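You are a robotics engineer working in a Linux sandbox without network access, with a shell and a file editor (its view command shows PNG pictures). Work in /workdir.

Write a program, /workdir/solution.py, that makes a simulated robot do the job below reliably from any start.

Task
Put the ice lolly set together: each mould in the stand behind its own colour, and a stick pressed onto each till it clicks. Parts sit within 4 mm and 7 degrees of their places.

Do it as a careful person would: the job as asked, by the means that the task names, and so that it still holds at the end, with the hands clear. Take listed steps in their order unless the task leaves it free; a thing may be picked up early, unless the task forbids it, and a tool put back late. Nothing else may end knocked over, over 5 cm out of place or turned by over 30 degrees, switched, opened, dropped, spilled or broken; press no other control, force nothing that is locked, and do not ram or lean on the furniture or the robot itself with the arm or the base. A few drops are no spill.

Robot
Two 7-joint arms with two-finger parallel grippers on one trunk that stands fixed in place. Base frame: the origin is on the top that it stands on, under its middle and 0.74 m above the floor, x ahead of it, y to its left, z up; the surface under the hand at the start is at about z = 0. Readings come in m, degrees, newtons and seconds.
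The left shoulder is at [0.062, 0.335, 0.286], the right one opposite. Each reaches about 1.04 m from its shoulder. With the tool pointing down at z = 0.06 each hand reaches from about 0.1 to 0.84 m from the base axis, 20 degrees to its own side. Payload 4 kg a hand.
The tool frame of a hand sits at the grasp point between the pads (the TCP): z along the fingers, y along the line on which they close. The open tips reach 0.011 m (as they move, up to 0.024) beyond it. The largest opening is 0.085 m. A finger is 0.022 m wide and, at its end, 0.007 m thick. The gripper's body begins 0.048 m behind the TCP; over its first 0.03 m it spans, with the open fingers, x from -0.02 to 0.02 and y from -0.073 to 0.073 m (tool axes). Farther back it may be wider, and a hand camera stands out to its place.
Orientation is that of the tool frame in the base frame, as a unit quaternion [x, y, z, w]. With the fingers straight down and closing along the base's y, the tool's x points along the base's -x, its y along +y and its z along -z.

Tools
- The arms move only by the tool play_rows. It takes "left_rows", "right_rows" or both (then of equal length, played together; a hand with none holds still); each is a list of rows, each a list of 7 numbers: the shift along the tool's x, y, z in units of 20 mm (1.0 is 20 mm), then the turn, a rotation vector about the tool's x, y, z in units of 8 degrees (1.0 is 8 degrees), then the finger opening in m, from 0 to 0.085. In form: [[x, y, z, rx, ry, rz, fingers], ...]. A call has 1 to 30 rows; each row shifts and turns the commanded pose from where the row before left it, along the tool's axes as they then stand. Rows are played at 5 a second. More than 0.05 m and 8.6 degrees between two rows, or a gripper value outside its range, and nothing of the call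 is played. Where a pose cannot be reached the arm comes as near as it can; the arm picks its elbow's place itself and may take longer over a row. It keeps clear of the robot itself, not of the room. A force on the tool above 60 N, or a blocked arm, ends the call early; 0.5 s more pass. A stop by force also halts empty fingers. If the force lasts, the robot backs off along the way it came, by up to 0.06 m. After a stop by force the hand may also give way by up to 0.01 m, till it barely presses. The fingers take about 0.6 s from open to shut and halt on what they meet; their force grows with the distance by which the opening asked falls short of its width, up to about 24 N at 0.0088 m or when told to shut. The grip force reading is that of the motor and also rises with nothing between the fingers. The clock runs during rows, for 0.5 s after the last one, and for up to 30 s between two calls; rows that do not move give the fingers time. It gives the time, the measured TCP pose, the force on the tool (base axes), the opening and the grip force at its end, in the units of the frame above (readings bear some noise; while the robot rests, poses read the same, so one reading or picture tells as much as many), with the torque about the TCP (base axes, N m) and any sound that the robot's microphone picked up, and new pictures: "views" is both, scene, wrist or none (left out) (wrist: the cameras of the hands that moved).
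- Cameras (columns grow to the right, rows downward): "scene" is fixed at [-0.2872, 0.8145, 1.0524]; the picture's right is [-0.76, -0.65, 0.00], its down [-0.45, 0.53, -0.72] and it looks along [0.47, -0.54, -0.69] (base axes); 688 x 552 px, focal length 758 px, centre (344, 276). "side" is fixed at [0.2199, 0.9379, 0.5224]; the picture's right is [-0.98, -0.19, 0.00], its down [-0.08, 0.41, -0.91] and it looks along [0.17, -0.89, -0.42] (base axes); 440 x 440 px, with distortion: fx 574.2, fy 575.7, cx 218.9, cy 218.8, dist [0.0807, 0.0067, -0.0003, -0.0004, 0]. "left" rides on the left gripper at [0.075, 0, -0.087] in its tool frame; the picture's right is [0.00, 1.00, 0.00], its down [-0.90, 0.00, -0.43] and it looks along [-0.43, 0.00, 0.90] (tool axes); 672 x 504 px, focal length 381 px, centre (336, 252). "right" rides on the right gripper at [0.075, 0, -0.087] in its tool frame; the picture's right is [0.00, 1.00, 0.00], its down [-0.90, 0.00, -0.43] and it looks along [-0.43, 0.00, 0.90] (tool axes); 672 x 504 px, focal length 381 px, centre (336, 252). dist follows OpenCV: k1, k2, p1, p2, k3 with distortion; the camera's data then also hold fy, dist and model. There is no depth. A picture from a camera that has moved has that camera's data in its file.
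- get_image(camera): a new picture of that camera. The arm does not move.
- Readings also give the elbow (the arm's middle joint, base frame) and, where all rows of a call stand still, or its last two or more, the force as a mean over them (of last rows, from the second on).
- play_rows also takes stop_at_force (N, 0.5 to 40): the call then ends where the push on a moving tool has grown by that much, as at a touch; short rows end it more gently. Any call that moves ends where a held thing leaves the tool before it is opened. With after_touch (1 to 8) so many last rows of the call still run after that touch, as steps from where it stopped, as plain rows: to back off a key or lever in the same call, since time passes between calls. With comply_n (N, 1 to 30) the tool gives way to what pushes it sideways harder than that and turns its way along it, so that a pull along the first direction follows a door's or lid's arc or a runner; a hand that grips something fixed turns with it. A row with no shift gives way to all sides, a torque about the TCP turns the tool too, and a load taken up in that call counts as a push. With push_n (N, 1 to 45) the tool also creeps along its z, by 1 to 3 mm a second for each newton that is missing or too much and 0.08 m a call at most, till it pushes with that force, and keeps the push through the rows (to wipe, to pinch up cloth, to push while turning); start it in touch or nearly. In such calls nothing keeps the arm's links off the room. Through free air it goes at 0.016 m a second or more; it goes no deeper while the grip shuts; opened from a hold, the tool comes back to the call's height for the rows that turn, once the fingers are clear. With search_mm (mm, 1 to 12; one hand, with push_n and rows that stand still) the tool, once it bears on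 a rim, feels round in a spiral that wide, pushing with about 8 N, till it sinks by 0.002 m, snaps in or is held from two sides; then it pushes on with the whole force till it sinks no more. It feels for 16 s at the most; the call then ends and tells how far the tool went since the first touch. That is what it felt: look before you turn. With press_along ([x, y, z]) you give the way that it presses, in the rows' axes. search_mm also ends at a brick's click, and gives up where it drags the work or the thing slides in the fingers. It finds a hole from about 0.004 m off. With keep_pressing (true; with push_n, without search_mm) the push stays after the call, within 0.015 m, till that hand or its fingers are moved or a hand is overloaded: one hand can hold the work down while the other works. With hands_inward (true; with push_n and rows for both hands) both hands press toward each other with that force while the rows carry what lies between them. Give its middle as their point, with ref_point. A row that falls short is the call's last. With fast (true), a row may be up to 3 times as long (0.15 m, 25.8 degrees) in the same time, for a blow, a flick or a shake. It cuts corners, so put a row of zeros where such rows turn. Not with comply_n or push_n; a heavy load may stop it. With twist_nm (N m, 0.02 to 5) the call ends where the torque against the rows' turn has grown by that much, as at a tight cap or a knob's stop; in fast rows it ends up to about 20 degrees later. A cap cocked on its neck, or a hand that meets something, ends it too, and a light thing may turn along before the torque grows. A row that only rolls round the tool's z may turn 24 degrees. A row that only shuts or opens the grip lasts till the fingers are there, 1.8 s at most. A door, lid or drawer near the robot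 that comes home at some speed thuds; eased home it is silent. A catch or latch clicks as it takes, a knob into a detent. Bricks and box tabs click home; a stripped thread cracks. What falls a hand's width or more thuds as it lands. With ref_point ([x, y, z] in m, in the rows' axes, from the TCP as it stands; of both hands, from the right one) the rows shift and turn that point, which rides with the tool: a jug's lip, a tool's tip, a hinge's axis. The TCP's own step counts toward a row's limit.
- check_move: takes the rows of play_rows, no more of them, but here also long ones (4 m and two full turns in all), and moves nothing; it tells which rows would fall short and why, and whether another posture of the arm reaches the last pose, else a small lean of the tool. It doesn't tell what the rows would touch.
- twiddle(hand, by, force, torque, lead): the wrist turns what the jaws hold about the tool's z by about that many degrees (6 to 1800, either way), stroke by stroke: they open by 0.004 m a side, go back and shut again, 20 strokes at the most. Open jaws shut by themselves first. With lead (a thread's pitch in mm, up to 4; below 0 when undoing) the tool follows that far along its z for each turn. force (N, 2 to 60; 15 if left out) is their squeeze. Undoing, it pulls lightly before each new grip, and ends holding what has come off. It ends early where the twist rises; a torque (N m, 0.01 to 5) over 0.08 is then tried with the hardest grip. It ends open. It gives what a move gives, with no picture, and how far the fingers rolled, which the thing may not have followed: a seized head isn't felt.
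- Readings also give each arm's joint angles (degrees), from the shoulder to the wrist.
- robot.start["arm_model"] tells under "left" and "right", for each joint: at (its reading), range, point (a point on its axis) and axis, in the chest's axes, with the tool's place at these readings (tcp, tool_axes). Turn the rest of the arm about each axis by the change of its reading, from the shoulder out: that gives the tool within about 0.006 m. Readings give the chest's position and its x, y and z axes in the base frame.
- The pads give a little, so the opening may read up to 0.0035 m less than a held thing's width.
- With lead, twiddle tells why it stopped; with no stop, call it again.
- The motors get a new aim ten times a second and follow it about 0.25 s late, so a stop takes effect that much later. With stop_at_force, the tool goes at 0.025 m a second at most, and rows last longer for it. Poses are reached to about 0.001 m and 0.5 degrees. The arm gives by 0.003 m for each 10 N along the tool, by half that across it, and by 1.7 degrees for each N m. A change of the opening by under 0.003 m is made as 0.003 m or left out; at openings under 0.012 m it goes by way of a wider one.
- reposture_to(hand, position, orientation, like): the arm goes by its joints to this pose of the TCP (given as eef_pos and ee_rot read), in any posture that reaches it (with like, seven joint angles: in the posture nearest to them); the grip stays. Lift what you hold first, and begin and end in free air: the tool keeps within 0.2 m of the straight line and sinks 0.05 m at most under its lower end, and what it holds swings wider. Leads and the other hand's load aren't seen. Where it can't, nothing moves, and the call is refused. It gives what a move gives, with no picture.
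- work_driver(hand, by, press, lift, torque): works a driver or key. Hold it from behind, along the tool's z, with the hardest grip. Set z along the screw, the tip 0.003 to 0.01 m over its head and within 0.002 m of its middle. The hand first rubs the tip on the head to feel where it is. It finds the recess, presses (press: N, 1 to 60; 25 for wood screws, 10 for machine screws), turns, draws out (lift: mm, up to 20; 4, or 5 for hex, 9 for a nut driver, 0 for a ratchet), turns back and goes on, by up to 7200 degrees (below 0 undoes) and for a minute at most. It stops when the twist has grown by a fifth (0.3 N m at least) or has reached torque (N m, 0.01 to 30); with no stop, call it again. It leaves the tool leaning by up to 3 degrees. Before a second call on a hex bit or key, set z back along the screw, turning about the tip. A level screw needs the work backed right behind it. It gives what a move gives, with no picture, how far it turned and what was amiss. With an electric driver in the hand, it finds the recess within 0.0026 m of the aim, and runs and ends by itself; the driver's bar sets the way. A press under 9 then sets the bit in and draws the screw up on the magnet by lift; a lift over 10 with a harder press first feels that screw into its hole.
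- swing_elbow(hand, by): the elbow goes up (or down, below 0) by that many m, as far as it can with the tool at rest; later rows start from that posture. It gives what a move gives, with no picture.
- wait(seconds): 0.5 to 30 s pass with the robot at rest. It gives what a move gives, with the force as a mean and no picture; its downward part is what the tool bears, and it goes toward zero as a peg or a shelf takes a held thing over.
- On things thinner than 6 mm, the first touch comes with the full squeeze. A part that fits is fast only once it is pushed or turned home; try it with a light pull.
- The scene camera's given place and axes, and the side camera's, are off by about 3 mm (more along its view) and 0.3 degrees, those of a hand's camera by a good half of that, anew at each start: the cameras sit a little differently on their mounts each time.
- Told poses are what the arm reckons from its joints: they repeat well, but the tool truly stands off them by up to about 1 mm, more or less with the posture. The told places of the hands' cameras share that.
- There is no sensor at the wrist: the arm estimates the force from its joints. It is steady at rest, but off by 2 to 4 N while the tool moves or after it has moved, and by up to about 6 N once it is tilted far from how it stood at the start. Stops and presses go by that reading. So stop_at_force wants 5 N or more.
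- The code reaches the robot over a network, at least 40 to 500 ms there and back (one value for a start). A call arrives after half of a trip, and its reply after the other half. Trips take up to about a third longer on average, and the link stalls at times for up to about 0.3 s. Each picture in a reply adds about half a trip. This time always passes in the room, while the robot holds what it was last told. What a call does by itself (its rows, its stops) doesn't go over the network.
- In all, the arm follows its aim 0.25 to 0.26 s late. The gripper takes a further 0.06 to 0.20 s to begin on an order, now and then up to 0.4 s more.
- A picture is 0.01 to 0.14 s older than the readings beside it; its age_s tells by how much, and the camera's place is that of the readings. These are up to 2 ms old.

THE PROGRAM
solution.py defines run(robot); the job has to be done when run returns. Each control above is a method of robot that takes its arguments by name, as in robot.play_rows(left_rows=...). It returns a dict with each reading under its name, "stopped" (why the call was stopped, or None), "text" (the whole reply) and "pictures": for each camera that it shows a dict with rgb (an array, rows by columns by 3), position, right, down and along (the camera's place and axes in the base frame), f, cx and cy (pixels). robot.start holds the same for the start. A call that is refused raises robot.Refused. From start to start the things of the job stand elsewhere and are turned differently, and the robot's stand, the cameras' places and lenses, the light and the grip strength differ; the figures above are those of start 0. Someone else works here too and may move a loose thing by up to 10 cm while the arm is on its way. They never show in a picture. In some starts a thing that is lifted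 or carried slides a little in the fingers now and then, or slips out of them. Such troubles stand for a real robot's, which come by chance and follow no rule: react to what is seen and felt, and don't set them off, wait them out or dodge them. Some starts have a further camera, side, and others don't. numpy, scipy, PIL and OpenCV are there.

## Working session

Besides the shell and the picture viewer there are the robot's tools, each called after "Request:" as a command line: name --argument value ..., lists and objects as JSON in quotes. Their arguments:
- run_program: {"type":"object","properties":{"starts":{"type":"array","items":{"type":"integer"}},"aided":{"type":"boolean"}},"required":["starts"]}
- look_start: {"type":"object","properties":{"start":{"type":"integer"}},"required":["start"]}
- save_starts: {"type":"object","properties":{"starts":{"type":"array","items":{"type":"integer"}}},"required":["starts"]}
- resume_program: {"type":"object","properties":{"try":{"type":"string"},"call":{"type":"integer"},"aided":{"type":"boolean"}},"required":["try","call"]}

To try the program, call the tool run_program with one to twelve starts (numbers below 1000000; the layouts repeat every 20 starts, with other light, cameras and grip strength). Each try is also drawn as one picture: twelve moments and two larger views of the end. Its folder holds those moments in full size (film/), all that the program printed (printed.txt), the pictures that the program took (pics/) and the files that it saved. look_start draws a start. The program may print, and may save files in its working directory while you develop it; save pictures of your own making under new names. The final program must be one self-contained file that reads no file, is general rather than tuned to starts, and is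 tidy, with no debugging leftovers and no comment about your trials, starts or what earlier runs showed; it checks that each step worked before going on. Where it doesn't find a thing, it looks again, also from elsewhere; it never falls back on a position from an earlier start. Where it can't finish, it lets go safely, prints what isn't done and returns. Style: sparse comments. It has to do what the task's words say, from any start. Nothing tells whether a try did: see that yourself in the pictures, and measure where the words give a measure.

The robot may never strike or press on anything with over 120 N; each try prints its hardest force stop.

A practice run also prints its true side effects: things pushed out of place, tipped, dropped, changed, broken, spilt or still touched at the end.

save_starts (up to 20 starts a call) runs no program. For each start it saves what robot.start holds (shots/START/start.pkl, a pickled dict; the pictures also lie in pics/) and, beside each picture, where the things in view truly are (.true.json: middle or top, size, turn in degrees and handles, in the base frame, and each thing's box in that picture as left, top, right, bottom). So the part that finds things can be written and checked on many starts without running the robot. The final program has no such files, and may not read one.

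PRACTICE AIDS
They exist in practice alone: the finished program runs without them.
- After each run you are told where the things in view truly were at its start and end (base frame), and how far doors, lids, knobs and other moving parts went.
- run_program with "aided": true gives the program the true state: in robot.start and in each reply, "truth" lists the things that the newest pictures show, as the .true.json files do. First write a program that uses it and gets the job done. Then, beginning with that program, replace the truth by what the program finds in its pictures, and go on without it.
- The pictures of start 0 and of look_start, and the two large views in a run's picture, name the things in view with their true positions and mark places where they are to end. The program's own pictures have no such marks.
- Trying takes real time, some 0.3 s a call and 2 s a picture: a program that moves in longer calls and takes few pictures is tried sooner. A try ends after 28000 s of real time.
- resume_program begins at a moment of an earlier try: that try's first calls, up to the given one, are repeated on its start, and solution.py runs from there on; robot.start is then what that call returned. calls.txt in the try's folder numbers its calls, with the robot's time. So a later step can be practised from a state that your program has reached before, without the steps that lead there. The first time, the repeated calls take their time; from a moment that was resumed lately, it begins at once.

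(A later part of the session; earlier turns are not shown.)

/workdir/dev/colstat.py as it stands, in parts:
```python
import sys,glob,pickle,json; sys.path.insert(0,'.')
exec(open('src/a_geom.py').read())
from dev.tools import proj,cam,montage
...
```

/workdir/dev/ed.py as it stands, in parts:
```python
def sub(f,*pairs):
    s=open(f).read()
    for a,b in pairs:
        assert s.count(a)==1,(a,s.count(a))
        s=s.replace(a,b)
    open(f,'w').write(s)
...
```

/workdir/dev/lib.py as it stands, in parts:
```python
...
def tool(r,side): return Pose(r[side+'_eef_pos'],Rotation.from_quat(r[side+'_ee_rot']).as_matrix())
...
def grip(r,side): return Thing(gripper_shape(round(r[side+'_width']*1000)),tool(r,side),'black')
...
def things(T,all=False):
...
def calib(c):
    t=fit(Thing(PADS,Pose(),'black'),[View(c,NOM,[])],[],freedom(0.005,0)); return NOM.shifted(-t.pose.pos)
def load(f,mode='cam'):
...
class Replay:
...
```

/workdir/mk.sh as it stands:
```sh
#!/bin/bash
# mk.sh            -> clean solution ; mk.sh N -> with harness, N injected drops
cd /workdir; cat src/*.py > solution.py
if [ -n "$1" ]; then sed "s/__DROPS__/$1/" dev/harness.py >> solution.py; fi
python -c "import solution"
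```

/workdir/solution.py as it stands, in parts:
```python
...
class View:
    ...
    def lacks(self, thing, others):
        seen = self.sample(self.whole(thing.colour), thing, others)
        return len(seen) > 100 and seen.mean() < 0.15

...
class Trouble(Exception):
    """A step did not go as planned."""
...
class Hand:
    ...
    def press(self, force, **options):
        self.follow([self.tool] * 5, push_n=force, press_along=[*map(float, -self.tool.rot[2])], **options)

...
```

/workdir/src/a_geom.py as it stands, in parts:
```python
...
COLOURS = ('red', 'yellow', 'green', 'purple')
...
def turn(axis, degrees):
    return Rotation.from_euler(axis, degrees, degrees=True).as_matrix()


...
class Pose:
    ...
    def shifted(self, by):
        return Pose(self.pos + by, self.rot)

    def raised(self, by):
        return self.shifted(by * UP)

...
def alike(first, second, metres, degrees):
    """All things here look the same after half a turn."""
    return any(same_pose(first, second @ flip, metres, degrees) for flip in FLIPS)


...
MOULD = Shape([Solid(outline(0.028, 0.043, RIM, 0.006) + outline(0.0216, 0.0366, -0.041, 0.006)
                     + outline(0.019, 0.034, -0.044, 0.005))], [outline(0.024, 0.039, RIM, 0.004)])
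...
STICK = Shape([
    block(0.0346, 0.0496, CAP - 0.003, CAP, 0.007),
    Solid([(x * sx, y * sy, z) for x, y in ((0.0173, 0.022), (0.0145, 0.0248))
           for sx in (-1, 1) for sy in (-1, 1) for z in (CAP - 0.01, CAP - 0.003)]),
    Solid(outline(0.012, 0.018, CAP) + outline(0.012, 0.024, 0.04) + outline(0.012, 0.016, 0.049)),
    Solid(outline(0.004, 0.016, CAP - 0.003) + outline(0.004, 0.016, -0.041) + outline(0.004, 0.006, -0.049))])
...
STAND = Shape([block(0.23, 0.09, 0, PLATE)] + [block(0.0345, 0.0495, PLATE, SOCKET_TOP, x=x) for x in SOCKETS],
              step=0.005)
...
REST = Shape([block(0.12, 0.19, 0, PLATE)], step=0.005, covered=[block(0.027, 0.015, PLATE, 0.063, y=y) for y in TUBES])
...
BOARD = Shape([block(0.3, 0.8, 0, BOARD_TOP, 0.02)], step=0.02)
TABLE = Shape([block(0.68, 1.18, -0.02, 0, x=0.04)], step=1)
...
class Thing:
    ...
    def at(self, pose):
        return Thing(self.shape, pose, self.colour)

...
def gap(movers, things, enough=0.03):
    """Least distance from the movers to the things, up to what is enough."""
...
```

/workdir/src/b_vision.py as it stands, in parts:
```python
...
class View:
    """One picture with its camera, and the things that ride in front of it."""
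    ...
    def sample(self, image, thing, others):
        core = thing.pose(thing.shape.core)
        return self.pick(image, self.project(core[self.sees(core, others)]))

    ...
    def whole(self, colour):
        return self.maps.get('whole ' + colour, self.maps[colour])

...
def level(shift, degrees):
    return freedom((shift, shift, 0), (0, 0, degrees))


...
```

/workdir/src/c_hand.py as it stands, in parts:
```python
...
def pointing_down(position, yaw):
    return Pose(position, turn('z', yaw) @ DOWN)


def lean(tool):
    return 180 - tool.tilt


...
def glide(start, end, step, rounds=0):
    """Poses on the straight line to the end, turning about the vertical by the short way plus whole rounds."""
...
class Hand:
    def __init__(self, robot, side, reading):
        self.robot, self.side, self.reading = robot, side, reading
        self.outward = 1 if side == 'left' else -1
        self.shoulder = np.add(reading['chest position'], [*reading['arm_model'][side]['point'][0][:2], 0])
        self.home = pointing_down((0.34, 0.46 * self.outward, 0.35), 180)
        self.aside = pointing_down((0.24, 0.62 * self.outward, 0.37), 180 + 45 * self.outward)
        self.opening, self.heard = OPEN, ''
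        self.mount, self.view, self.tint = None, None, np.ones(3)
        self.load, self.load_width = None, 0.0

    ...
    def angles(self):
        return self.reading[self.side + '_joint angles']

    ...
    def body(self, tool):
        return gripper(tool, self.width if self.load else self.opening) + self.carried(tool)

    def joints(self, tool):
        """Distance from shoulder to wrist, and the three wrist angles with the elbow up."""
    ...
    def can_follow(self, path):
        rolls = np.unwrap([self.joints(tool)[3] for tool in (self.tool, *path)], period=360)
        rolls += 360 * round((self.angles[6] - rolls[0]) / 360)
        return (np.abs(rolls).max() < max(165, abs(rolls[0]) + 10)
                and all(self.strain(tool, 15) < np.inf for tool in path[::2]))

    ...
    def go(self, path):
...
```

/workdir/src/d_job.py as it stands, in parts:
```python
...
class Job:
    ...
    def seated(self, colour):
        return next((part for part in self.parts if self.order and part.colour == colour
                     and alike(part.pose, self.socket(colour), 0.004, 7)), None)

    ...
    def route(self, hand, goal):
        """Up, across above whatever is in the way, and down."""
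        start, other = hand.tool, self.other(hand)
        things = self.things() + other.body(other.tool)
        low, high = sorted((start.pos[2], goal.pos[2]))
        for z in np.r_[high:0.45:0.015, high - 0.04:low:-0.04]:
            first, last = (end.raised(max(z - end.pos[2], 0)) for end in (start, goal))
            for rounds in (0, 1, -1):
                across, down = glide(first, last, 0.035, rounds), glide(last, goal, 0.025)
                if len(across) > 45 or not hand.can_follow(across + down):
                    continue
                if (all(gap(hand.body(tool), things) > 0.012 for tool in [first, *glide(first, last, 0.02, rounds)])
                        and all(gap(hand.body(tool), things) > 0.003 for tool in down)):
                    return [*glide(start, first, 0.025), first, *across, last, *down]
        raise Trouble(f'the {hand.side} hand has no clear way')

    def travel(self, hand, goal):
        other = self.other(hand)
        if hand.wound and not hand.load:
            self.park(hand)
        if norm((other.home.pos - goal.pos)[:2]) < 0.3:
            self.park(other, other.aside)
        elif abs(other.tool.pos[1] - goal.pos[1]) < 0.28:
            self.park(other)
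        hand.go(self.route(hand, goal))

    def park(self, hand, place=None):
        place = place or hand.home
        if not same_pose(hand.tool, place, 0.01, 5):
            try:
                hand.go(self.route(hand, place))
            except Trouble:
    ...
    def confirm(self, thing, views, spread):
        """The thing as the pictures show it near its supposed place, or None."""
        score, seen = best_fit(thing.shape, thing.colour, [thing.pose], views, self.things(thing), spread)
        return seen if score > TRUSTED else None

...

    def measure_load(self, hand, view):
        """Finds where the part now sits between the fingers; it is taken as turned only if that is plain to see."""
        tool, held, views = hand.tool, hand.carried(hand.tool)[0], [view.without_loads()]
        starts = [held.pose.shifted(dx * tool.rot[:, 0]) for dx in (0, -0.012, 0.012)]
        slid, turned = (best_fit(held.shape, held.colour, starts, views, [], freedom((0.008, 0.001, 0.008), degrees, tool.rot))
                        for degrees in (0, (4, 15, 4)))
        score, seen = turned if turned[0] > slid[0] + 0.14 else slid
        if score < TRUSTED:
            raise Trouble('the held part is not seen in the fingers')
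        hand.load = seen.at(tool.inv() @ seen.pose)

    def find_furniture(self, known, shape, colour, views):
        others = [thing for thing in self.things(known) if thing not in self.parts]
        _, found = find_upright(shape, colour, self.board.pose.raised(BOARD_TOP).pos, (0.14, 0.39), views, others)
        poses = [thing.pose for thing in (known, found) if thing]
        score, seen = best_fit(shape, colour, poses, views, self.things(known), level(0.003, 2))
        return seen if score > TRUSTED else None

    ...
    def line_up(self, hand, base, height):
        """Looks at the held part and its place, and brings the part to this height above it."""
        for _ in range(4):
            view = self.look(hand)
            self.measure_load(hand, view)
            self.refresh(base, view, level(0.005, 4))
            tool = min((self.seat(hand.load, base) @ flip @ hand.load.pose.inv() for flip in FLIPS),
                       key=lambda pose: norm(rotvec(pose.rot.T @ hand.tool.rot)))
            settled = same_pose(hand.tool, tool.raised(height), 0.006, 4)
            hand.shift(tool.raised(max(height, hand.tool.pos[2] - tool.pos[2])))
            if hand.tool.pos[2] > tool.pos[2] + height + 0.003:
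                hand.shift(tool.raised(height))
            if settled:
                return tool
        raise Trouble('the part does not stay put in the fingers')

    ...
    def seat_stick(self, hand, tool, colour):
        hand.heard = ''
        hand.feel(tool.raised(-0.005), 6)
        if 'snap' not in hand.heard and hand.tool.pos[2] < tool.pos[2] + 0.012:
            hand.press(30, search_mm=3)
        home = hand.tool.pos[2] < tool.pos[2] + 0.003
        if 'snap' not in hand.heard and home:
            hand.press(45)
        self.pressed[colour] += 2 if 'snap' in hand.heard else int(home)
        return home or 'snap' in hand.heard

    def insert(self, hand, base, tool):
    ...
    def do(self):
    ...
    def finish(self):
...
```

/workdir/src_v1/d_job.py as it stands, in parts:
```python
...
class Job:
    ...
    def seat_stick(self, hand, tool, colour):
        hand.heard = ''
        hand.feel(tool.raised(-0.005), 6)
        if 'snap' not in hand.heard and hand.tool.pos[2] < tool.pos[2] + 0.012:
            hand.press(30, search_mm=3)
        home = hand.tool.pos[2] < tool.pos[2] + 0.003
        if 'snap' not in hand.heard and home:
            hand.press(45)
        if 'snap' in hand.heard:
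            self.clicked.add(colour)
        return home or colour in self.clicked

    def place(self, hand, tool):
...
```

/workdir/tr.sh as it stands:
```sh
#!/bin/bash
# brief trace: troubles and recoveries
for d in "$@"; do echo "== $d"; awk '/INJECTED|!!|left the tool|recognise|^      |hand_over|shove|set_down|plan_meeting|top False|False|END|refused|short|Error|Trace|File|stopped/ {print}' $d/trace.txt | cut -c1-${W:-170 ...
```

```bash
cd /workdir && cat dev/lib.py dev/calls.py; python dev/calls.py runs/017_start119 172 179 t; python dev/calls.py runs/017_start100 242 249
```

```text
import sys,glob,pickle,json,time,os; sys.path.insert(0,'.')
for f in sorted(glob.glob('src/[a-d]*.py')): exec(compile(open(f).read(),f,'exec'))
from dev.tools import cam,montage,rect3
np.set_printoptions(precision=4,suppress=True,linewidth=170)
def tool(r,side): return Pose(r[side+'_eef_pos'],Rotation.from_quat(r[side+'_ee_rot']).as_matrix())
def told(c): return Pose(c['position'],Rotation.from_matrix(np.column_stack([c['right'],c['down'],c['along']])).as_matrix())
def grip(r,side): return Thing(gripper_shape(round(r[side+'_width']*1000)),tool(r,side),'black')
def mkview(c,r,side,off=(0,0,0)):
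    return View(c,told(c).shifted(tool(r,side).rot@np.array(off)),[grip(r,side)])
def things(T,all=False):
    out=[]
    for t in T:
        n=t['name']; c=np.array(t['centre']); R=turn('z',t['yaw'])
        if t['tilt']>3 and not all: continue
        if 'mould' in n: out.append(Thing(MOULD,Pose(c,R),n.split()[0]))
        elif n=='lolly stick': out.append(Thing(STICK,Pose(c,R),'white'))
        elif 'stand' in n: out.append(Thing(STAND,Pose([*c[:2],0.008],R),'white'))
        elif 'rest' in n: out.append(Thing(REST,Pose([*c[:2],0.008],R),'light'))
    return out
def draw(v,ths,others=(),k=3,box=None,col=(255,0,255),riders=True):
    im=cv2.resize(v.rgb.astype(np.uint8),None,fx=k,fy=k,interpolation=cv2.INTER_CUBIC)
    for t in ths:
        s=t.shape; sight=t.pose.local(v.camera.pos)-s.points
        a,b=(sight*s.first).sum(1)>0,(sight*s.second).sum(1)>0
        i=np.flatnonzero((a!=b)|(a&b&s.sharp))
        if riders: i=i[v.sees(t.pose(s.points[i]),[o for o in [*others,*ths] if o is not t])]
        i=i[~t.hides(v.camera.pos,t.pose(s.points[i]),-0.0003)]
        i=i[v.covers(v.project(t.pose(s.points[i])),-5)]
        for p,q in zip(v.project(t.pose(s.points[i]-s.spans[i]*.3)),v.project(t.pose(s.points[i]+s.spans[i]*.3))):
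            cv2.line(im,tuple(np.rint(((p+.5)*k-.5)*16).astype(int).tolist()),tuple(np.rint(((q+.5)*k-.5)*16).astype(int).tolist()),col,1,cv2.LINE_AA,4)
    if box: im=im[int(box[1]*k):int(box[3]*k),int(box[0]*k):int(box[2]*k)]
    return im
NOM=Pose((0.0751,0,-0.0878),Rotation.from_matrix([[0,-.9031,-.4295],[1,0,0],[0,-.4295,.9031]]).as_matrix())
PADS=Shape(pad_solids(0.0853,0,0.0015)+pad_solids(0.0853,0.0015,0.0067),step=0.0015)
def calib(c):
    t=fit(Thing(PADS,Pose(),'black'),[View(c,NOM,[])],[],freedom(0.005,0)); return NOM.shifted(-t.pose.pos)
def load(f,mode='cam'):
    L=pickle.load(open(f,'rb')); M={}; out=[]
    for n,side,g,r in L:
        if side not in('left','right'): continue
        c=cam(g)
        if side not in M: M[side]=calib(c)
        tp=told(c)@NOM.inv() if mode=='cam' else tool(r,side)
        v=View(c,tp@M[side],[Thing(gripper_shape(round(r[side+'_width']*1000)),tp,'black')])
        v.tool,v.name,v.side,v.truth,v.r=tp,n,side,g['truth'],r
        out.append(v)
    return out

def readlog(d):
    st,L=pickle.load(open(d+'/log.pkl','rb'))
    for n,kw,r in L:
        if isinstance(r,dict) and r.get('pictures'):
            for p in r['pictures'].values(): p['rgb']=cv2.imdecode(p['rgb'],1)
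    return st,L
def logviews(d,a=0,b=10**6):
    """views by call number, riders = own fingers and the other gripper"""
    st,L=readlog(d); last=st; M={}; out={}
    for i,(n,kw,r) in enumerate(L,1):
        if not isinstance(r,dict): continue
        if 'clock' in r: last=r
        if n=='get_image':
            s=kw['camera']; c=r['pictures'][s]; o='right' if s=='left' else 'left'
            if s not in M: M[s]=calib(c)
            if a<=i<=b:
                v=View(c,tool(last,s)@M[s],[grip(last,s),*gripper(tool(last,o),last[o+'_width'])])
                v.tool,v.side,v.truth,v.r=tool(last,s),s,r.get('truth',[]),last; out[i]=v
    return out
class Replay:
    class Refused(Exception): pass
    def __init__(s,d,upto=10**6): s.start,s.L=readlog(d); s.i=0; s.upto=upto
    def __getattr__(s,name):
        def call(**kw):
            if s.i>=min(s.upto,len(s.L)): raise StopIteration
            n,k,r=s.L[s.i]; s.i+=1
            assert n==name,(s.i,n,name)
            if isinstance(r,str): raise s.Refused(r)
            return r
        return call
import pickle,sys,numpy as np
st,L=pickle.load(open(sys.argv[1]+'/log.pkl','rb'))
a,b=int(sys.argv[2]),int(sys.argv[3])
for i,(n,kw,r) in enumerate(L[a-1:b],a):
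    if not isinstance(r,dict): print(i,n,r[:200]); continue
    if 'clock' not in r: print(i,n,kw); continue
    s='left' if 'left_rows' in kw or kw.get('hand')=='left' else 'right'
    print(i,n,s,len(kw.get(s+'_rows',[])),{k:v for k,v in kw.items() if k not in('left_rows','right_rows','views','press_along')},r['clock'],r[s+'_eef_pos'],np.round(r[s+'_joint angles']).astype(int),r[s+'_elbow'],r[s+'_force'],r[s+'_width'],(r['stopped'] or '')[:50])
    if len(sys.argv)>4: print('    ',[l[:400] for l in r['text'].split('\n') if not l.startswith(('left_','right_','chest','clock'))])
172 play_rows right 4 {} 380.0 [0.2725, -0.0316, 0.2013] [ 44  16 -13 110   4  55 -58] [0.1451, -0.255, 0.691] [-2.0, 0.5, 0.6] 0.012 
     ["right joints allow a turn about the tool's z of: [130.0, -300.0]"]
173 get_image {'camera': 'right'}
174 play_rows right 2 {} 381.3 [0.2728, -0.0304, 0.2011] [ 44  16 -13 110   4  55 -59] [0.1458, -0.254, 0.691] [-1.9, 1.4, 1.1] 0.012 
     ["right joints allow a turn about the tool's z of: [130.0, -300.0]"]
175 play_rows right 19 {'stop_at_force': 6} 385.6 [0.2732, -0.0304, 0.1355] [ 46  22 -12 115   7  43 -61] [0.1751, -0.22, 0.675] [0.3, 0.8, 1.3] 0.012 stopped in row 19 (right hand): the force on the t
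     ["right joints allow a turn about the tool's z of: [180.0, -300.0]", 'heard: snap', "stopped in row 19 (right hand): the force on the tool changed by as much as was asked; the commanded pose now lies on the row's line, as far along as the tool got"]
176 play_rows right 1 {} 386.8 [0.2732, -0.0303, 0.1355] [ 46  22 -12 115   7  43 -61] [0.1751, -0.22, 0.675] [0.4, 0.8, 1.6] 0.028 
     ["right joints allow a turn about the tool's z of: [180.0, -300.0]"]
177 play_rows right 5 {} 388.4 [0.2731, -0.0316, 0.1959] [ 44  16 -13 110   5  54 -59] [0.1468, -0.2521, 0.6899] [-0.5, 1.3, 2.1] 0.028 
     ["right joints allow a turn about the tool's z of: [130.0, -300.0]"]
178 get_image {'camera': 'right'}
179 play_rows left 11 {} 391.8 [0.3797, 0.2901, 0.3398] [21  1 15 99  0 80 -6] [0.073, 0.331, 0.7058] [-0.3, 0.0, 0.3] 0.0852 
     ["left joints allow a turn about the tool's z of: [180.0, -170.0]"]
242 play_rows left 1 {} 637.1 [0.35, -0.0796, 0.1998] [  5  35 -32 110 -50  40 -89] [0.2971, 0.315, 0.6331] [-0.9, -2.0, -1.1] 0.0201 
243 play_rows left 5 {} 638.8 [0.3692, -0.0224, 0.2526] [ -3  28 -31 107 -45  53 -92] [0.254, 0.3461, 0.6591] [0.1, 0.8, -1.7] 0.0201 
244 play_rows left 26 {} 644.7 [0.3393, 0.4597, 0.3517] [-42   0 -17  98   0  82  25] [0.0569, 0.3342, 0.7071] [-1.4, -1.0, -0.5] 0.0201 
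245 play_rows left 11 {} 647.6 [0.2399, 0.6189, 0.3698] [-57   4   2  91   0  85  13] [0.07, 0.356, 0.7057] [0.0, -0.4, -0.4] 0.0201 
246 play_rows left 17 {} 652.2 [0.3802, 0.2907, 0.3393] [-22   3 -30  98   2  79  -8] [0.074, 0.3419, 0.706] [0.2, 0.2, 0.3] 0.0851 
247 get_image {'camera': 'left'}
248 play_rows right 30 {} 656.4 [0.3632, -0.1917, 0.341] [-10  26 -12  86 -26 104 -63] [0.2389, -0.366, 0.665] [-1.1, 2.3, -1.4] 0.0 stopped in row 17 (right hand): the held thing lef
249 play_rows right 18 {} 660.7 [0.3404, -0.4601, 0.3507] [-31   0  -6  98   0  82  25] [0.057, -0.334, 0.7069] [0.4, 0.9, 0.0] 0.03 
```

```bash
cd /workdir && ./tr.sh runs/017_start104 | head -20; python dev/calls.py runs/017_start104 68 75
```

```text
== runs/017_start104
  [11] recognise 3.5s views 4 spots 1 order None [0.6, 0.6, 0.61, 0.61, 0.46, 0.49, 0.48, 0.5, 0.01, 0.06, 0.03, 0.01, 0.0, 0.0, 0.0, 0.0, 0.63, 0.49, 0.58, 0.57] parts 8
  [22] recognise 5.8s views 7 spots 0 order rygp [0.53, 0.52, 0.57, 0.61, 0.48, 0.47, 0.48, 0.5, 0.02, 0.07, 0.05, 0.06, 0.0, 0.0, 0.0, 0.0, 0.63, 0.5, 0.58, 0.51] parts 
   [45] play_rows stopped in row 11 (left hand): the held thing left the tool; the comma {'heard': 'thud'}
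  !! [45] go Trouble('a part slipped out of the fingers')
  [55] recognise 4.7s views 4 spots 1 order rygp [0.52, 0.56, 0.63, 0.69, 0.5, 0.53, 0.53, 0.51, 0.01, 0.0, 0.03, 0.01, 0.0, 0.0, 0.0, 0.59, 0.57, 0.07, 0.63, 0.63]
      purple (0.4017,0.2218,0.0225) yaw 7 tilt 90 err [-1.3 -0.2  1.5] tilt 88 parts 8
  [62] recognise 7.3s views 7 spots 1 order rygp [0.51, 0.54, 0.63, 0.68, 0.5, 0.53, 0.53, 0.51, 0.1, 0.0, 0.03, 0.02, 0.0, 0.0, 0.0, 0.57, 0.53, 0.09, 0.63, 0.63]
      purple (0.4025,0.2222,0.0219) yaw 6 tilt 88 err [-0.5  0.2  0.9] tilt 88 parts 8
174s [62] pick purple right w 0.039 cost 2.6 top False lean 2 open 0.061
  [70] plan_meeting 2.3s (0.3500,0.1200,0.2000) yaw -90 tilt 150
206s [70] hand_over right
   INJECTED DROP
   [71] play_rows the held thing left the tool {}
  !! [71] go Trouble('a part slipped out of the fingers')
  !! [72] go Trouble('the right hand did not get where it was sent')
  [83] recognise 5.0s views 4 spots 1 order rygp [0.54, 0.58, 0.64, 0.7, 0.48, 0.53, 0.52, 0.53, 0.01, 0.0, 0.04, 0.02, 0.0, 0.0, 0.0, 0.64, 0.59, 0.07, 0.62, 0.62]
      purple (0.3986,0.2193,0.0216) yaw -16 tilt 89 err [-0.4  0.3  0.6] tilt 88 parts 8
  [90] recognise 7.5s views 7 spots 1 order rygp [0.52, 0.55, 0.63, 0.69, 0.48, 0.53, 0.52, 0.53, 0.1, 0.0, 0.03, 0.02, 0.0, 0.0, 0.0, 0.56, 0.55, 0.09, 0.64, 0.64]
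      purple (0.3989,0.2193,0.0219) yaw -17 tilt 88 err [-0.1  0.3  0.9] tilt 88 parts 8
68 play_rows right 2 {} 200.5 [0.3806, 0.2212, 0.0837] [ 54  57 -17  58  17  67 -63] [0.2732, -0.048, 0.5151] [-0.4, 1.2, 2.0] 0.0612 
69 play_rows right 12 {'stop_at_force': 8} 203.8 [0.3823, 0.2207, 0.0394] [ 54  60 -16  60  18  62 -63] [0.2798, -0.0399, 0.4961] [-1.2, 0.5, 0.8] 0.0612 
70 play_rows right 1 {} 205.6 [0.3824, 0.2207, 0.0393] [ 54  60 -16  60  18  62 -63] [0.2798, -0.0399, 0.4961] [-1.3, 0.4, 1.1] 0.0391 
71 play_rows right 25 {} 211.8 [0.3816, 0.2204, 0.2001] [ 54  51 -18  48  16  82 -60] [0.258, -0.068, 0.55] [0.2, 1.1, 0.5] 0.0 the held thing left the tool
72 play_rows right 30 {} 213.8 [0.3821, 0.2212, 0.3474] [ 60  58 -15   5  16 117 -53] [0.2439, -0.0248, 0.5101] [-0.6, 0.6, 0.3] 0.0299 
73 play_rows right 2 {} 214.7 [0.3823, 0.2208, 0.3466] [ 60  58 -15   5  16 117 -53] [0.2439, -0.0248, 0.5101] [-0.6, 0.6, 0.6] 0.0299 
74 reposture_to right 0 {'hand': 'right', 'position': [0.34, -0.46, 0.35], 'like': [-25, 0, 0, 100, 0, 80, 25], 'orientation': [1.0, -6.123233995736766e-17, 0.0, 0.0]} 219.8 [0.3398, -0.4603, 0.3499] [-20   0   5  99   0  81  25] [0.0552, -0.334, 0.7069] [-1.6, 2.2, 1.5] 0.0299 
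75 play_rows left 17 {} 223.9 [0.382, 0.2903, 0.3399] [ -7   2 -15  98   1  80  -8] [0.0761, 0.338, 0.706] [-0.8, 0.9, -0.1] 0.0847 
```

```bash
cd /workdir && python - <<'E'
import pickle
st,L=pickle.load(open('runs/017_start119/log.pkl','rb'))
seen=set()
for i,(n,k,r) in enumerate(L,1):
    if i>176 and isinstance(r,dict):
        for t in r.get('truth') or []:
            if 'stick' in t['name'] or 'mould' in t['name']:
                s=str({a:b for a,b in t.items() if a not in('box',)})
                if s not in seen: seen.add(s); print(i,s[:230])
E
ls runs/017_start119 runs/017_start119/film; cat runs/017_start119/calls.txt | sed -n 170,180p | cut -c1-250
```

```text
177 {'name': 'red lolly mould', 'centre': [0.274, 0.131, 0.057], 'size': [0.028, 0.043, 0.088], 'yaw': -90.0, 'tilt': 0, 'foot_top_z': [0.013, 0.101]}
177 {'name': 'yellow lolly mould', 'centre': [0.274, 0.077, 0.057], 'size': [0.028, 0.043, 0.088], 'yaw': 90.0, 'tilt': 0, 'foot_top_z': [0.013, 0.101]}
177 {'name': 'green lolly mould', 'centre': [0.274, 0.023, 0.057], 'size': [0.028, 0.043, 0.088], 'yaw': -90.0, 'tilt': 0, 'foot_top_z': [0.013, 0.101]}
177 {'name': 'purple lolly mould', 'centre': [0.274, -0.031, 0.057], 'size': [0.028, 0.043, 0.088], 'yaw': -90.0, 'tilt': 0, 'foot_top_z': [0.013, 0.101]}
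177 {'name': 'lolly stick', 'centre': [0.274, 0.023, 0.092], 'size': [0.035, 0.05, 0.098], 'yaw': 90.0, 'tilt': 0, 'foot_top_z': [0.043, 0.141]}
177 {'name': 'lolly stick', 'centre': [0.274, 0.131, 0.092], 'size': [0.035, 0.05, 0.098], 'yaw': -91.0, 'tilt': 0, 'foot_top_z': [0.043, 0.141]}
177 {'name': 'lolly stick', 'centre': [0.274, 0.077, 0.092], 'size': [0.035, 0.05, 0.098], 'yaw': -90.0, 'tilt': 0, 'foot_top_z': [0.043, 0.141]}
177 {'name': 'lolly stick', 'centre': [0.274, -0.031, 0.093], 'size': [0.035, 0.05, 0.098], 'yaw': -90.0, 'tilt': 0, 'foot_top_z': [0.044, 0.142]}
177 {'name': 'stick rest', 'centre': [0.276, -0.211, 0.039], 'size': [0.12, 0.19, 0.062], 'yaw': -90.0, 'tilt': 0, 'foot_top_z': [0.008, 0.07]}
runs/017_start119:
calls.txt
film
film.png
log.pkl
pics
printed.txt
solution.py
trace.txt

runs/017_start119/film:
00_0s.png
01_20s.png
02_59s.png
03_76s.png
04_96s.png
05_120s.png
06_145s.png
07_198s.png
08_238s.png
09_285s.png
10_360s.png
11_413s.png
170 377.4 s play_rows
171 377.4 s get_image
172 378.6 s play_rows
173 380.0 s play_rows
174 380.1 s get_image
175 381.3 s play_rows
176 385.6 s play_rows
177 386.8 s play_rows
178 388.4 s play_rows
179 388.5 s get_image
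180 391.8 s play_rows
```

```bash
cd /workdir && cat > dev/whyroute.py <<'E'
import sys; exec(open('dev/lib.py').read())
R=Replay(sys.argv[1]); 
job=Job(R); plain=Job.route
def route(self,hand,goal):
    try: return plain(self,hand,goal)
    except Trouble:
        start,other=hand.tool,self.other(hand); things=self.things()+other.body(other.tool)
        print('FAIL at',R.i,hand.side,start.pos,'lean',lean(start),np.round(hand.joints(start),2),hand.angles,'->',goal.pos,lean(goal),np.round(hand.joints(goal),2))
        low,high=sorted((start.pos[2],goal.pos[2]))
        for z in np.r_[high:0.45:0.045, high - 0.04:low:-0.04]:
            first,last=(end.raised(max(z-end.pos[2],0)) for end in (start,goal))
            for rounds in (0,1,-1):
                across,down=glide(first,last,0.035,rounds),glide(last,goal,0.025)
                J=np.array([hand.joints(t) for t in across+down])
                rolls=np.unwrap([hand.joints(t)[3] for t in (hand.tool,*across,*down)],period=360); rolls+=360*round((hand.angles[6]-rolls[0])/360)
                if len(across)<=45: print(f' z {z:.3f} r {rounds} n {len(across)} follow {hand.can_follow(across+down)} reach {J[:,0].min():.3f}-{J[:,0].max():.3f} twist {np.abs(J[:,1]).max():.0f} bend {J[:,2].min():.0f}-{J[:,2].max():.0f} roll {np.abs(rolls).max():.0f} gap {min(gap(hand.body(t),things) for t in [first,*glide(first,last,0.02,rounds)]):.3f} {min(gap(hand.body(t),things) for t in down):.3f}')
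        raise SystemExit
Job.route=route
job.do()
E
python dev/whyroute.py runs/017_start119 2>&1 | tail -22;  python dev/whyroute.py runs/017_start100 2>&1 | tail -22
```

```text
Looking again: a part slipped out of the fingers.
FAIL at 83 left [0.19   0.3116 0.0399] lean 31.879108607978537 [ 0.29 -5.44 37.7   0.77] [6.3, 38.4, 8.5, 136.1, -12.1, 38.4, 9.4] -> [0.35 0.12 0.2 ] 75.0 [  0.3  -72.15  75.97  -3.2 ]
 z 0.200 r 0 n 16 follow True reach 0.303-0.397 twist 72 bend 75-81 roll 20 gap 0.004 0.030
 z 0.200 r -1 n 38 follow False reach 0.048-0.393 twist 164 bend 60-102 roll 62 gap -0.053 0.030
 z 0.245 r 0 n 16 follow True reach 0.303-0.412 twist 72 bend 76-89 roll 24 gap 0.004 0.030
 z 0.245 r -1 n 38 follow False reach 0.089-0.411 twist 164 bend 63-89 roll 41 gap -0.053 0.030
 z 0.290 r 0 n 16 follow True reach 0.303-0.432 twist 72 bend 76-96 roll 30 gap 0.004 0.030
 z 0.290 r -1 n 38 follow False reach 0.131-0.434 twist 152 bend 35-97 roll 36 gap -0.051 0.030
 z 0.335 r 0 n 16 follow True reach 0.303-0.456 twist 72 bend 76-104 roll 36 gap 0.004 0.030
 z 0.335 r -1 n 38 follow False reach 0.175-0.460 twist 116 bend 17-105 roll 62 gap -0.050 0.030
 z 0.380 r 0 n 16 follow True reach 0.303-0.483 twist 72 bend 76-112 roll 42 gap 0.004 0.030
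 z 0.380 r -1 n 38 follow False reach 0.219-0.488 twist 81 bend 17-113 roll 357 gap -0.039 0.030
 z 0.425 r 0 n 16 follow False reach 0.303-0.513 twist 72 bend 76-120 roll 50 gap 0.004 0.030
 z 0.425 r -1 n 38 follow False reach 0.263-0.520 twist 75 bend 23-121 roll 357 gap -0.006 0.030
 z 0.160 r 0 n 16 follow True reach 0.303-0.392 twist 72 bend 67-78 roll 18 gap 0.004 0.030
 z 0.160 r -1 n 38 follow False reach 0.041-0.383 twist 164 bend 59-107 roll 66 gap -0.053 0.030
 z 0.120 r 0 n 16 follow True reach 0.303-0.388 twist 72 bend 59-76 roll 16 gap 0.004 0.030
 z 0.120 r -1 n 38 follow False reach 0.035-0.376 twist 163 bend 57-112 roll 70 gap -0.053 0.030
 z 0.080 r 0 n 16 follow True reach 0.303-0.386 twist 72 bend 51-76 roll 15 gap 0.004 0.030
 z 0.080 r -1 n 38 follow False reach 0.030-0.371 twist 161 bend 49-123 roll 75 gap -0.053 0.030
 z 0.040 r 0 n 16 follow True reach 0.303-0.384 twist 72 bend 44-76 roll 13 gap 0.000 0.030
 z 0.040 r -1 n 38 follow False reach 0.027-0.368 twist 157 bend 41-138 roll 81 gap -0.053 0.030
Looking again: a part slipped out of the fingers.
Looking again: a part slipped out of the fingers.
Looking again: a part slipped out of the fingers.
Looking again: a part slipped out of the fingers.
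FAIL at 245 right [ 0.3498 -0.15    0.2025] lean 81.05260838765543 [  0.33  64.99  81.94 -22.57] [-27.4, 48.9, -6.1, 129.3, -63.7, 77.8, -24.5] -> [0.3814 0.1866 0.2439] 1.478779324770585e-06 [ 0.66  0.   84.43 84.62]
 z 0.244 r 0 n 23 follow False reach 0.214-0.665 twist 158 bend 8-84 roll 97 gap 0.025 0.030
 z 0.244 r 1 n 40 follow False reach 0.353-0.693 twist 61 bend 82-123 roll 85 gap 0.022 0.030
 z 0.289 r 0 n 23 follow False reach 0.241-0.684 twist 112 bend 6-92 roll 275 gap 0.030 0.030
 z 0.289 r 1 n 40 follow False reach 0.358-0.708 twist 61 bend 84-131 roll 85 gap 0.030 0.030
 z 0.334 r 0 n 23 follow False reach 0.270-0.706 twist 88 bend 11-102 roll 275 gap 0.030 0.030
 z 0.334 r 1 n 40 follow False reach 0.369-0.725 twist 61 bend 84-141 roll 85 gap 0.030 0.030
 z 0.379 r 0 n 23 follow False reach 0.303-0.730 twist 78 bend 20-116 roll 275 gap 0.030 0.030
 z 0.379 r 1 n 40 follow False reach 0.384-0.745 twist 62 bend 84-156 roll 85 gap 0.030 0.030
 z 0.424 r 0 n 23 follow False reach 0.337-0.755 twist 73 bend 29-126 roll 275 gap 0.030 0.030
 z 0.424 r 1 n 40 follow False reach 0.404-0.767 twist 64 bend 84-160 roll 85 gap 0.030 0.030
 z 0.204 r 0 n 23 follow False reach 0.200-0.665 twist 166 bend 11-84 roll 96 gap 0.025 0.030
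 z 0.204 r 1 n 40 follow False reach 0.354-0.688 twist 62 bend 81-120 roll 85 gap 0.020 0.030
```

```bash
cd /workdir && cat dev/ed.py dev/moved.py && rm -rf src_v2 && cp -r src src_v2 && python - <<'E'
import sys; sys.path.insert(0,'dev')
from ed import sub
sub('src/d_job.py','''                if (all(gap(hand.body(tool), things) > 0.012 for tool in [first, *glide(first, last, 0.02, rounds)])
                        and all(gap(hand.body(tool), things) > 0.003 for tool in down)):
                    return''','''                checks = [(tool, min(0.003 + 0.003 * i, 0.012)) for i, tool in enumerate([first, *glide(first, last, 0.02, rounds)])]
                if all(gap(hand.body(tool), things) > least for tool, least in checks + [(tool, 0.003) for tool in down]):
                    return''')
sub('src/d_job.py','''            self.park(other)
        hand.go(self.route(hand, goal))
''','''            self.park(other)
        try:
            path = self.route(hand, goal)
        except Trouble:
            hand.go(self.route(hand, hand.midway))
            path = self.route(hand, goal)
        hand.go(path)
''')
sub('src/c_hand.py','''        self.opening, self.heard''','''        self.midway = pointing_down((0.36, 0.16 * self.outward, 0.25), 180)
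        self.opening, self.heard''')
E
```

```text
def sub(f,*pairs):
    s=open(f).read()
    for a,b in pairs:
        assert s.count(a)==1,(a,s.count(a))
        s=s.replace(a,b)
    open(f,'w').write(s)
def between(f,a,b,new):
    s=open(f).read(); i=s.index(a); j=s.index(b,i) if b else len(s)
    open(f,'w').write(s[:i]+new+s[j:])
# things that truly moved between two pictures while upright on the board, with no hand near
import sys,pickle,numpy as np
for d in sys.argv[1:]:
    st,L=pickle.load(open(d+'/log.pkl','rb')); last={}
    for i,T in [(0,st.get('truth',[]))]+[(i,r.get('truth') or []) for i,(n,k,r) in enumerate(L,1) if isinstance(r,dict)]:
        for t in T:
            if t['name']=='lolly stick': continue
            c=np.array(t['centre']); o=last.get(t['name'])
            if o is not None and np.linalg.norm(c-o[1])>0.006 and abs(c[2]-o[1][2])<0.0015 and t['tilt']<3 and c[2]<0.056+0.1*('leaf' in t['name']): print(d,t['name'],o[0],i,o[1],c)
            last[t['name']]=(i,c)Traceback (most recent call last):
  File "<stdin>", line 3, in <module>
  File "/workdir/dev/ed.py", line 3, in sub
    for a,b in pairs:
        ^^^
ValueError: too many values to unpack (expected 2)
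```

```bash
cd /workdir && python - <<'E'
import sys; sys.path.insert(0,'dev')
from ed import sub
sub('src/d_job.py',('''                if (all(gap(hand.body(tool), things) > 0.012 for tool in [first, *glide(first, last, 0.02, rounds)])
                        and all(gap(hand.body(tool), things) > 0.003 for tool in down)):
                    return''','''                way = [first, *glide(first, last, 0.02, rounds)]
                margins = [min(0.003 * (i + 1), 0.012) for i in range(len(way))] + [0.003] * len(down)
                if all(gap(hand.body(tool), things) > margin for tool, margin in zip(way + down, margins)):
                    return'''),
('''            self.park(other)
        hand.go(self.route(hand, goal))
''','''            self.park(other)
        try:
            path = self.route(hand, goal)
        except Trouble:
            hand.go(self.route(hand, hand.midway))
            path = self.route(hand, goal)
        hand.go(path)
'''))
sub('src/c_hand.py',('''        self.opening, self.heard''','''        self.midway = pointing_down((0.36, 0.16 * self.outward, 0.25), 180)
        self.opening, self.heard'''))
E
for r in runs/017*; do python dev/moved.py $r; done; cat dev/roc.py
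```

```text
runs/017_start100 green lolly mould 49 50 [0.261 0.393 0.052] [0.273 0.358 0.052]
exec(open('dev/lib.py').read())
import re,collections
rng=np.random.default_rng(1); R=collections.defaultdict(list); low=[]
for d in sys.argv[1:]:
    ctx=''; items=[]
    for l in open(d+'/trace.txt'):
        m=re.match(r'\d+s \[\d+\] (pick|place|hand_over) (\w+)(.*)',l)
        if m: ctx=m[1]+(' stick' if m[2]=='white' else ' mould')+(' side' if 'top False' in l else '')
        m=re.search(r'\[(\d+)\] refresh [\d.]+s (\w+) \[([\d., ]+)\]',l)
        if m and 'side' not in ctx and 'hand' not in ctx: items.append((int(m[1]),ctx,m[2],float(m[3].split(',')[-1])))
    st,L=pickle.load(open(d+'/log.pkl','rb')); last=st; M={}; want={n:(c,k,s) for n,c,k,s in items}
    for i,(n,kw,r) in enumerate(L,1):
        if not isinstance(r,dict): continue
        if 'clock' in r: last=r
        if n!='get_image': continue
        s=kw['camera']
        if s in M and i not in want: continue
        c=dict(r['pictures'][s]); c['rgb']=cv2.imdecode(c['rgb'],1)
        if s not in M: M[s]=calib(c)
        if i not in want: continue
        ctx,col,sc=want[i]; tl=tool(last,s); T=things(r['truth'])
        held=[t for t in T if t.pose.pos[2]>0.1]; T=[t for t in T if t not in held]
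        v=View(c,tl@M[s],[grip(last,s),*held])
        shape={'pick mould':MOULD,'pick stick':STICK,'place mould':STAND,'place stick':MOULD}[ctx]
        aim=held[0].pose.pos if held else tl.pos+0.09*tl.rot[:,2]
        cand=[t for t in T if t.shape is shape]
        if not cand: continue
        t=min(cand,key=lambda t:norm((t.pose.pos-aim)[:2])); O=[o for o in T if o is not t]
        spread=level(0.006,10) if 'pick' in ctx else level(0.005,4)
        s0,_=best_fit(shape,t.colour,[t.pose],[v],O,spread); R[ctx,'true'].append(s0)
        if s0<0.34: low.append(draw(v,[t],O,k=1)); print(d,i,ctx,round(s0,2),round(support(t,[v],O),2),round(fill(t,[v],O),2))
        for _ in range(3):
            a=rng.uniform(0,6.28); mv=rng.uniform(0.01,0.07)*np.array([np.cos(a),np.sin(a),0])
            p=Pose(t.pose.pos+mv,turn('z',rng.uniform(-10,10))@t.pose.rot)
            s1,f=best_fit(shape,t.colour,[p],[v],O if ctx=='pick mould' else [o.at(o.pose.shifted(mv)) for o in O],spread)
            if min(norm(f.pose.pos-o.pose.pos) for o in cand)>0.003: R[ctx,'false'].append(s1)
for k in sorted(R): print(k,len(R[k]),np.percentile(R[k],[0,2,10,50,90,98,100]).round(2))
if low: montage(low[:6],3,scale=0.8)
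```

```bash
cd /workdir && cat > dev/roc2.py <<'E'
exec(open('dev/lib.py').read())
import re,collections
rng=np.random.default_rng(1); C=collections.Counter(); tt=[]
for d in sys.argv[1:]:
    ctx=''; want=set()
    for l in open(d+'/trace.txt'):
        m=re.match(r'\d+s \[\d+\] (pick|place|hand_over) (\w+)(.*)',l)
        if m: ctx=m[1]+(' stick' if m[2]=='white' else ' mould')
        m=re.search(r'\[(\d+)\] refresh ',l)
        if m and ctx=='place mould': want.add(int(m[1])); ctx=''
    st,L=pickle.load(open(d+'/log.pkl','rb')); last=st; M={}
    board=[t for t in st['truth'] if 'board' in t['name']][0]; bp=Pose((*board['centre'][:2],0),turn('z',board['yaw']+90))
    for i,(n,kw,r) in enumerate(L,1):
        if not isinstance(r,dict): continue
        if 'clock' in r: last=r
        if n!='get_image': continue
        s=kw['camera']
        if s in M and i not in want: continue
        c=dict(r['pictures'][s]); c['rgb']=cv2.imdecode(c['rgb'],1)
        if s not in M: M[s]=calib(c)
        if i not in want: continue
        tl=tool(last,s); T=things(r['truth'])
        held=[t for t in T if t.pose.pos[2]>0.1]; T=[t for t in T if t not in held]
        v=View(c,tl@M[s],[grip(last,s),*held])
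        stand=[t for t in T if t.shape is STAND][0]
        for k in range(5):
            if k==0: mv=Pose()
            elif k<3: mv=Pose(stand.pose.rot[:,0]*0.0544*(-1)**k+np.r_[rng.normal(0,0.003,2),0])
            else: a=rng.uniform(0,6.28); mv=Pose(rng.uniform(0.012,0.1)*np.array([np.cos(a),np.sin(a),0]))
            job=Job.__new__(Job); job.posts=[]; job.leaflet=None
            job.board=Thing(BOARD,bp,'teal'); job.table=Thing(TABLE,bp,'ground'); job.rest=next((t for t in T if t.shape is REST),None)
            job.stand=stand.at(stand.pose.shifted(mv.pos))
            job.parts=[t.at(t.pose.shifted(mv.pos)) if t.shape is MOULD and t.pose.pos[2]>0.055 else t for t in T if t.shape in(MOULD,STICK)]
            old=job.confirm(job.stand,[v],level(0.005,4))
            t0=time.time(); seen=job.find_furniture(job.stand,STAND,'white',[v]); tt.append(time.time()-t0)
            kind=['true','pitch','pitch','rand','rand'][k]
            ok=bool(old) and bool(seen) and alike(seen.pose,old.pose,0.005,4)
            right=bool(old) and alike(old.pose,stand.pose,0.003,3)
            C[kind,'old',bool(old),right]+=1; C[kind,'new',bool(ok),right]+=1
            if ok!=right: print(d,i,kind,ok,right,seen and seen.pose.pos-stand.pose.pos)
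for k in sorted(C): print(k,C[k])
print(np.mean(tt))
E
python dev/roc2.py runs/017*
```

```text
runs/017_start104 111 pitch True False [-0.0011  0.0546  0.    ]
runs/017_start104 111 pitch True False [-0.0008 -0.0539  0.    ]
runs/017_start135 115 pitch True False [0.0491 0.0238 0.    ]
runs/017_start135 115 pitch True False [-0.0488 -0.0236  0.    ]
('pitch', 'new', False, False) 52
('pitch', 'new', True, False) 4
('pitch', 'old', False, False) 2
('pitch', 'old', True, False) 54
('rand', 'new', False, False) 56
('rand', 'old', False, False) 48
('rand', 'old', True, False) 8
('true', 'new', True, True) 28
('true', 'old', True, True) 28
0.20790927750723703
```

```bash
cd /workdir && sed -i 's/            right=bool(old)/            lack=[(len(z),round(float(z.mean()),2)) for p in job.parts if p.shape is MOULD and len(z:=v.sample(v.whole(p.colour),p,job.things(p)))>100]\n            if k==0: LK.extend(m for _,m in lack)\n            ok=ok and all(m>=0.15 for _,m in lack)\n            right=bool(old)/; s/tt=\[\]/tt=[]; LK=[]/' dev/roc2.py && echo 'print(np.percentile(LK,[0,2,10,50]),len(LK))' >> dev/roc2.py && python dev/roc2.py runs/017* runs/014*
```

```text
('pitch', 'new', False, False) 118
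('pitch', 'old', False, False) 2
('pitch', 'old', True, False) 116
('rand', 'new', False, False) 118
('rand', 'old', False, False) 102
('rand', 'old', True, False) 16
('true', 'new', True, True) 59
('true', 'old', True, True) 59
0.2094698396779723
[0.27   0.3034 0.483  0.84  ] 114
```

```bash
cd /workdir && cat > dev/lk.py <<'E'
import sys; exec(open('dev/lib.py').read().replace("src/[a-d]","src_v2/[a-d]"))
LK=[]
for d in sys.argv[1:]:
    R=Replay(d); job=Job(R)
    def refresh(thing,view,spread,plain=job.refresh):
        plain(thing,view,spread)
        for p in job.parts:
            if p.shape is MOULD and len(z:=view.sample(view.whole(p.colour),p,job.things(p)))>100: LK.append((round(float(z.mean()),2),len(z),d[-3:],R.i,p.colour,bool(job.seated(p.colour))))
    job.refresh=refresh
    try: job.do()
    except (StopIteration,AssertionError) as e: print('end',e)
    del R,job
print(len(LK),sorted(LK)[:12])
E
time python dev/lk.py runs/017* | grep -v Looking
```

```text
313 [(0.32, 235, '100', 83, 'yellow', True), (0.33, 235, '119', 105, 'yellow', True), (0.34, 235, '135', 180, 'yellow', True), (0.36, 235, '118', 169, 'yellow', True), (0.38, 235, '135', 172, 'yellow', True), (0.39, 235, '101', 67, 'yellow', True), (0.4, 235, '117', 86, 'yellow', True), (0.44, 235, '104', 187, 'yellow', True), (0.44, 235, '104', 201, 'yellow', True), (0.45, 235, '135', 115, 'yellow', True), (0.45, 235, '135', 130, 'yellow', True), (0.47, 235, '100', 133, 'yellow', True)]
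real	5m36.127s
user	6m48.933s
sys	0m6.036s
```

```bash
cd /workdir && python - <<'E'
import sys; sys.path.insert(0,'dev')
from ed import sub
sub('src/d_job.py',
('''    def measure_load(self''','''    def check_stand(self, view):
        """Moved by one socket, the stand would still fit the picture; a wider search and its moulds tell."""
        rival = self.find_furniture(self.stand, STAND, 'white', [view])
        gone = sum(view.lacks(mould, self.things(mould)) for mould in map(self.seated, COLOURS) if mould)
        if gone > 1 or (rival and not alike(rival.pose, self.stand.pose, 0.005, 4)):
            raise Trouble('the stand is not where it was')

    def measure_load(self'''),
('''            self.refresh(base, view, level(0.005, 4))
''','''            self.refresh(base, view, level(0.005, 4))
            if base is self.stand:
                self.check_stand(view)
'''),
('''        if 'snap' not in hand.heard and hand.tool.pos[2] < tool.pos[2] + 0.012:
            hand.press(30''','''        if 'snap' in hand.heard:
            hand.press(15)
        elif hand.tool.pos[2] < tool.pos[2] + 0.012:
            hand.press(30'''),
('''    job.do()
    job.finish()
''','''    try:
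        job.do()
    finally:
        job.finish()
'''))
sub('src/a_geom.py',('\n\n\n\ndef gap','\n\n\ndef gap'))
E
./mk.sh; awk 'length>120 {print FILENAME": "FNR": "length}' src/*.py; python -m pyflakes solution.py 2>&1 | head; wc solution.py
```

```text
src/a_geom.py: 174: 128
src/a_geom.py: 230: 124
src/a_geom.py: 231: 126
src/b_vision.py: 143: 121
src/b_vision.py: 309: 122
src/c_hand.py: 55: 126
src/c_hand.py: 84: 124
src/d_job.py: 16: 121
src/d_job.py: 112: 126
src/d_job.py: 143: 127
src/d_job.py: 160: 124
src/d_job.py: 202: 121
src/d_job.py: 240: 124
src/d_job.py: 253: 121
src/d_job.py: 300: 127
src/d_job.py: 316: 131
src/d_job.py: 468: 138
python3.13: No module named pyflakes
 1317  7387 63340 solution.py
```

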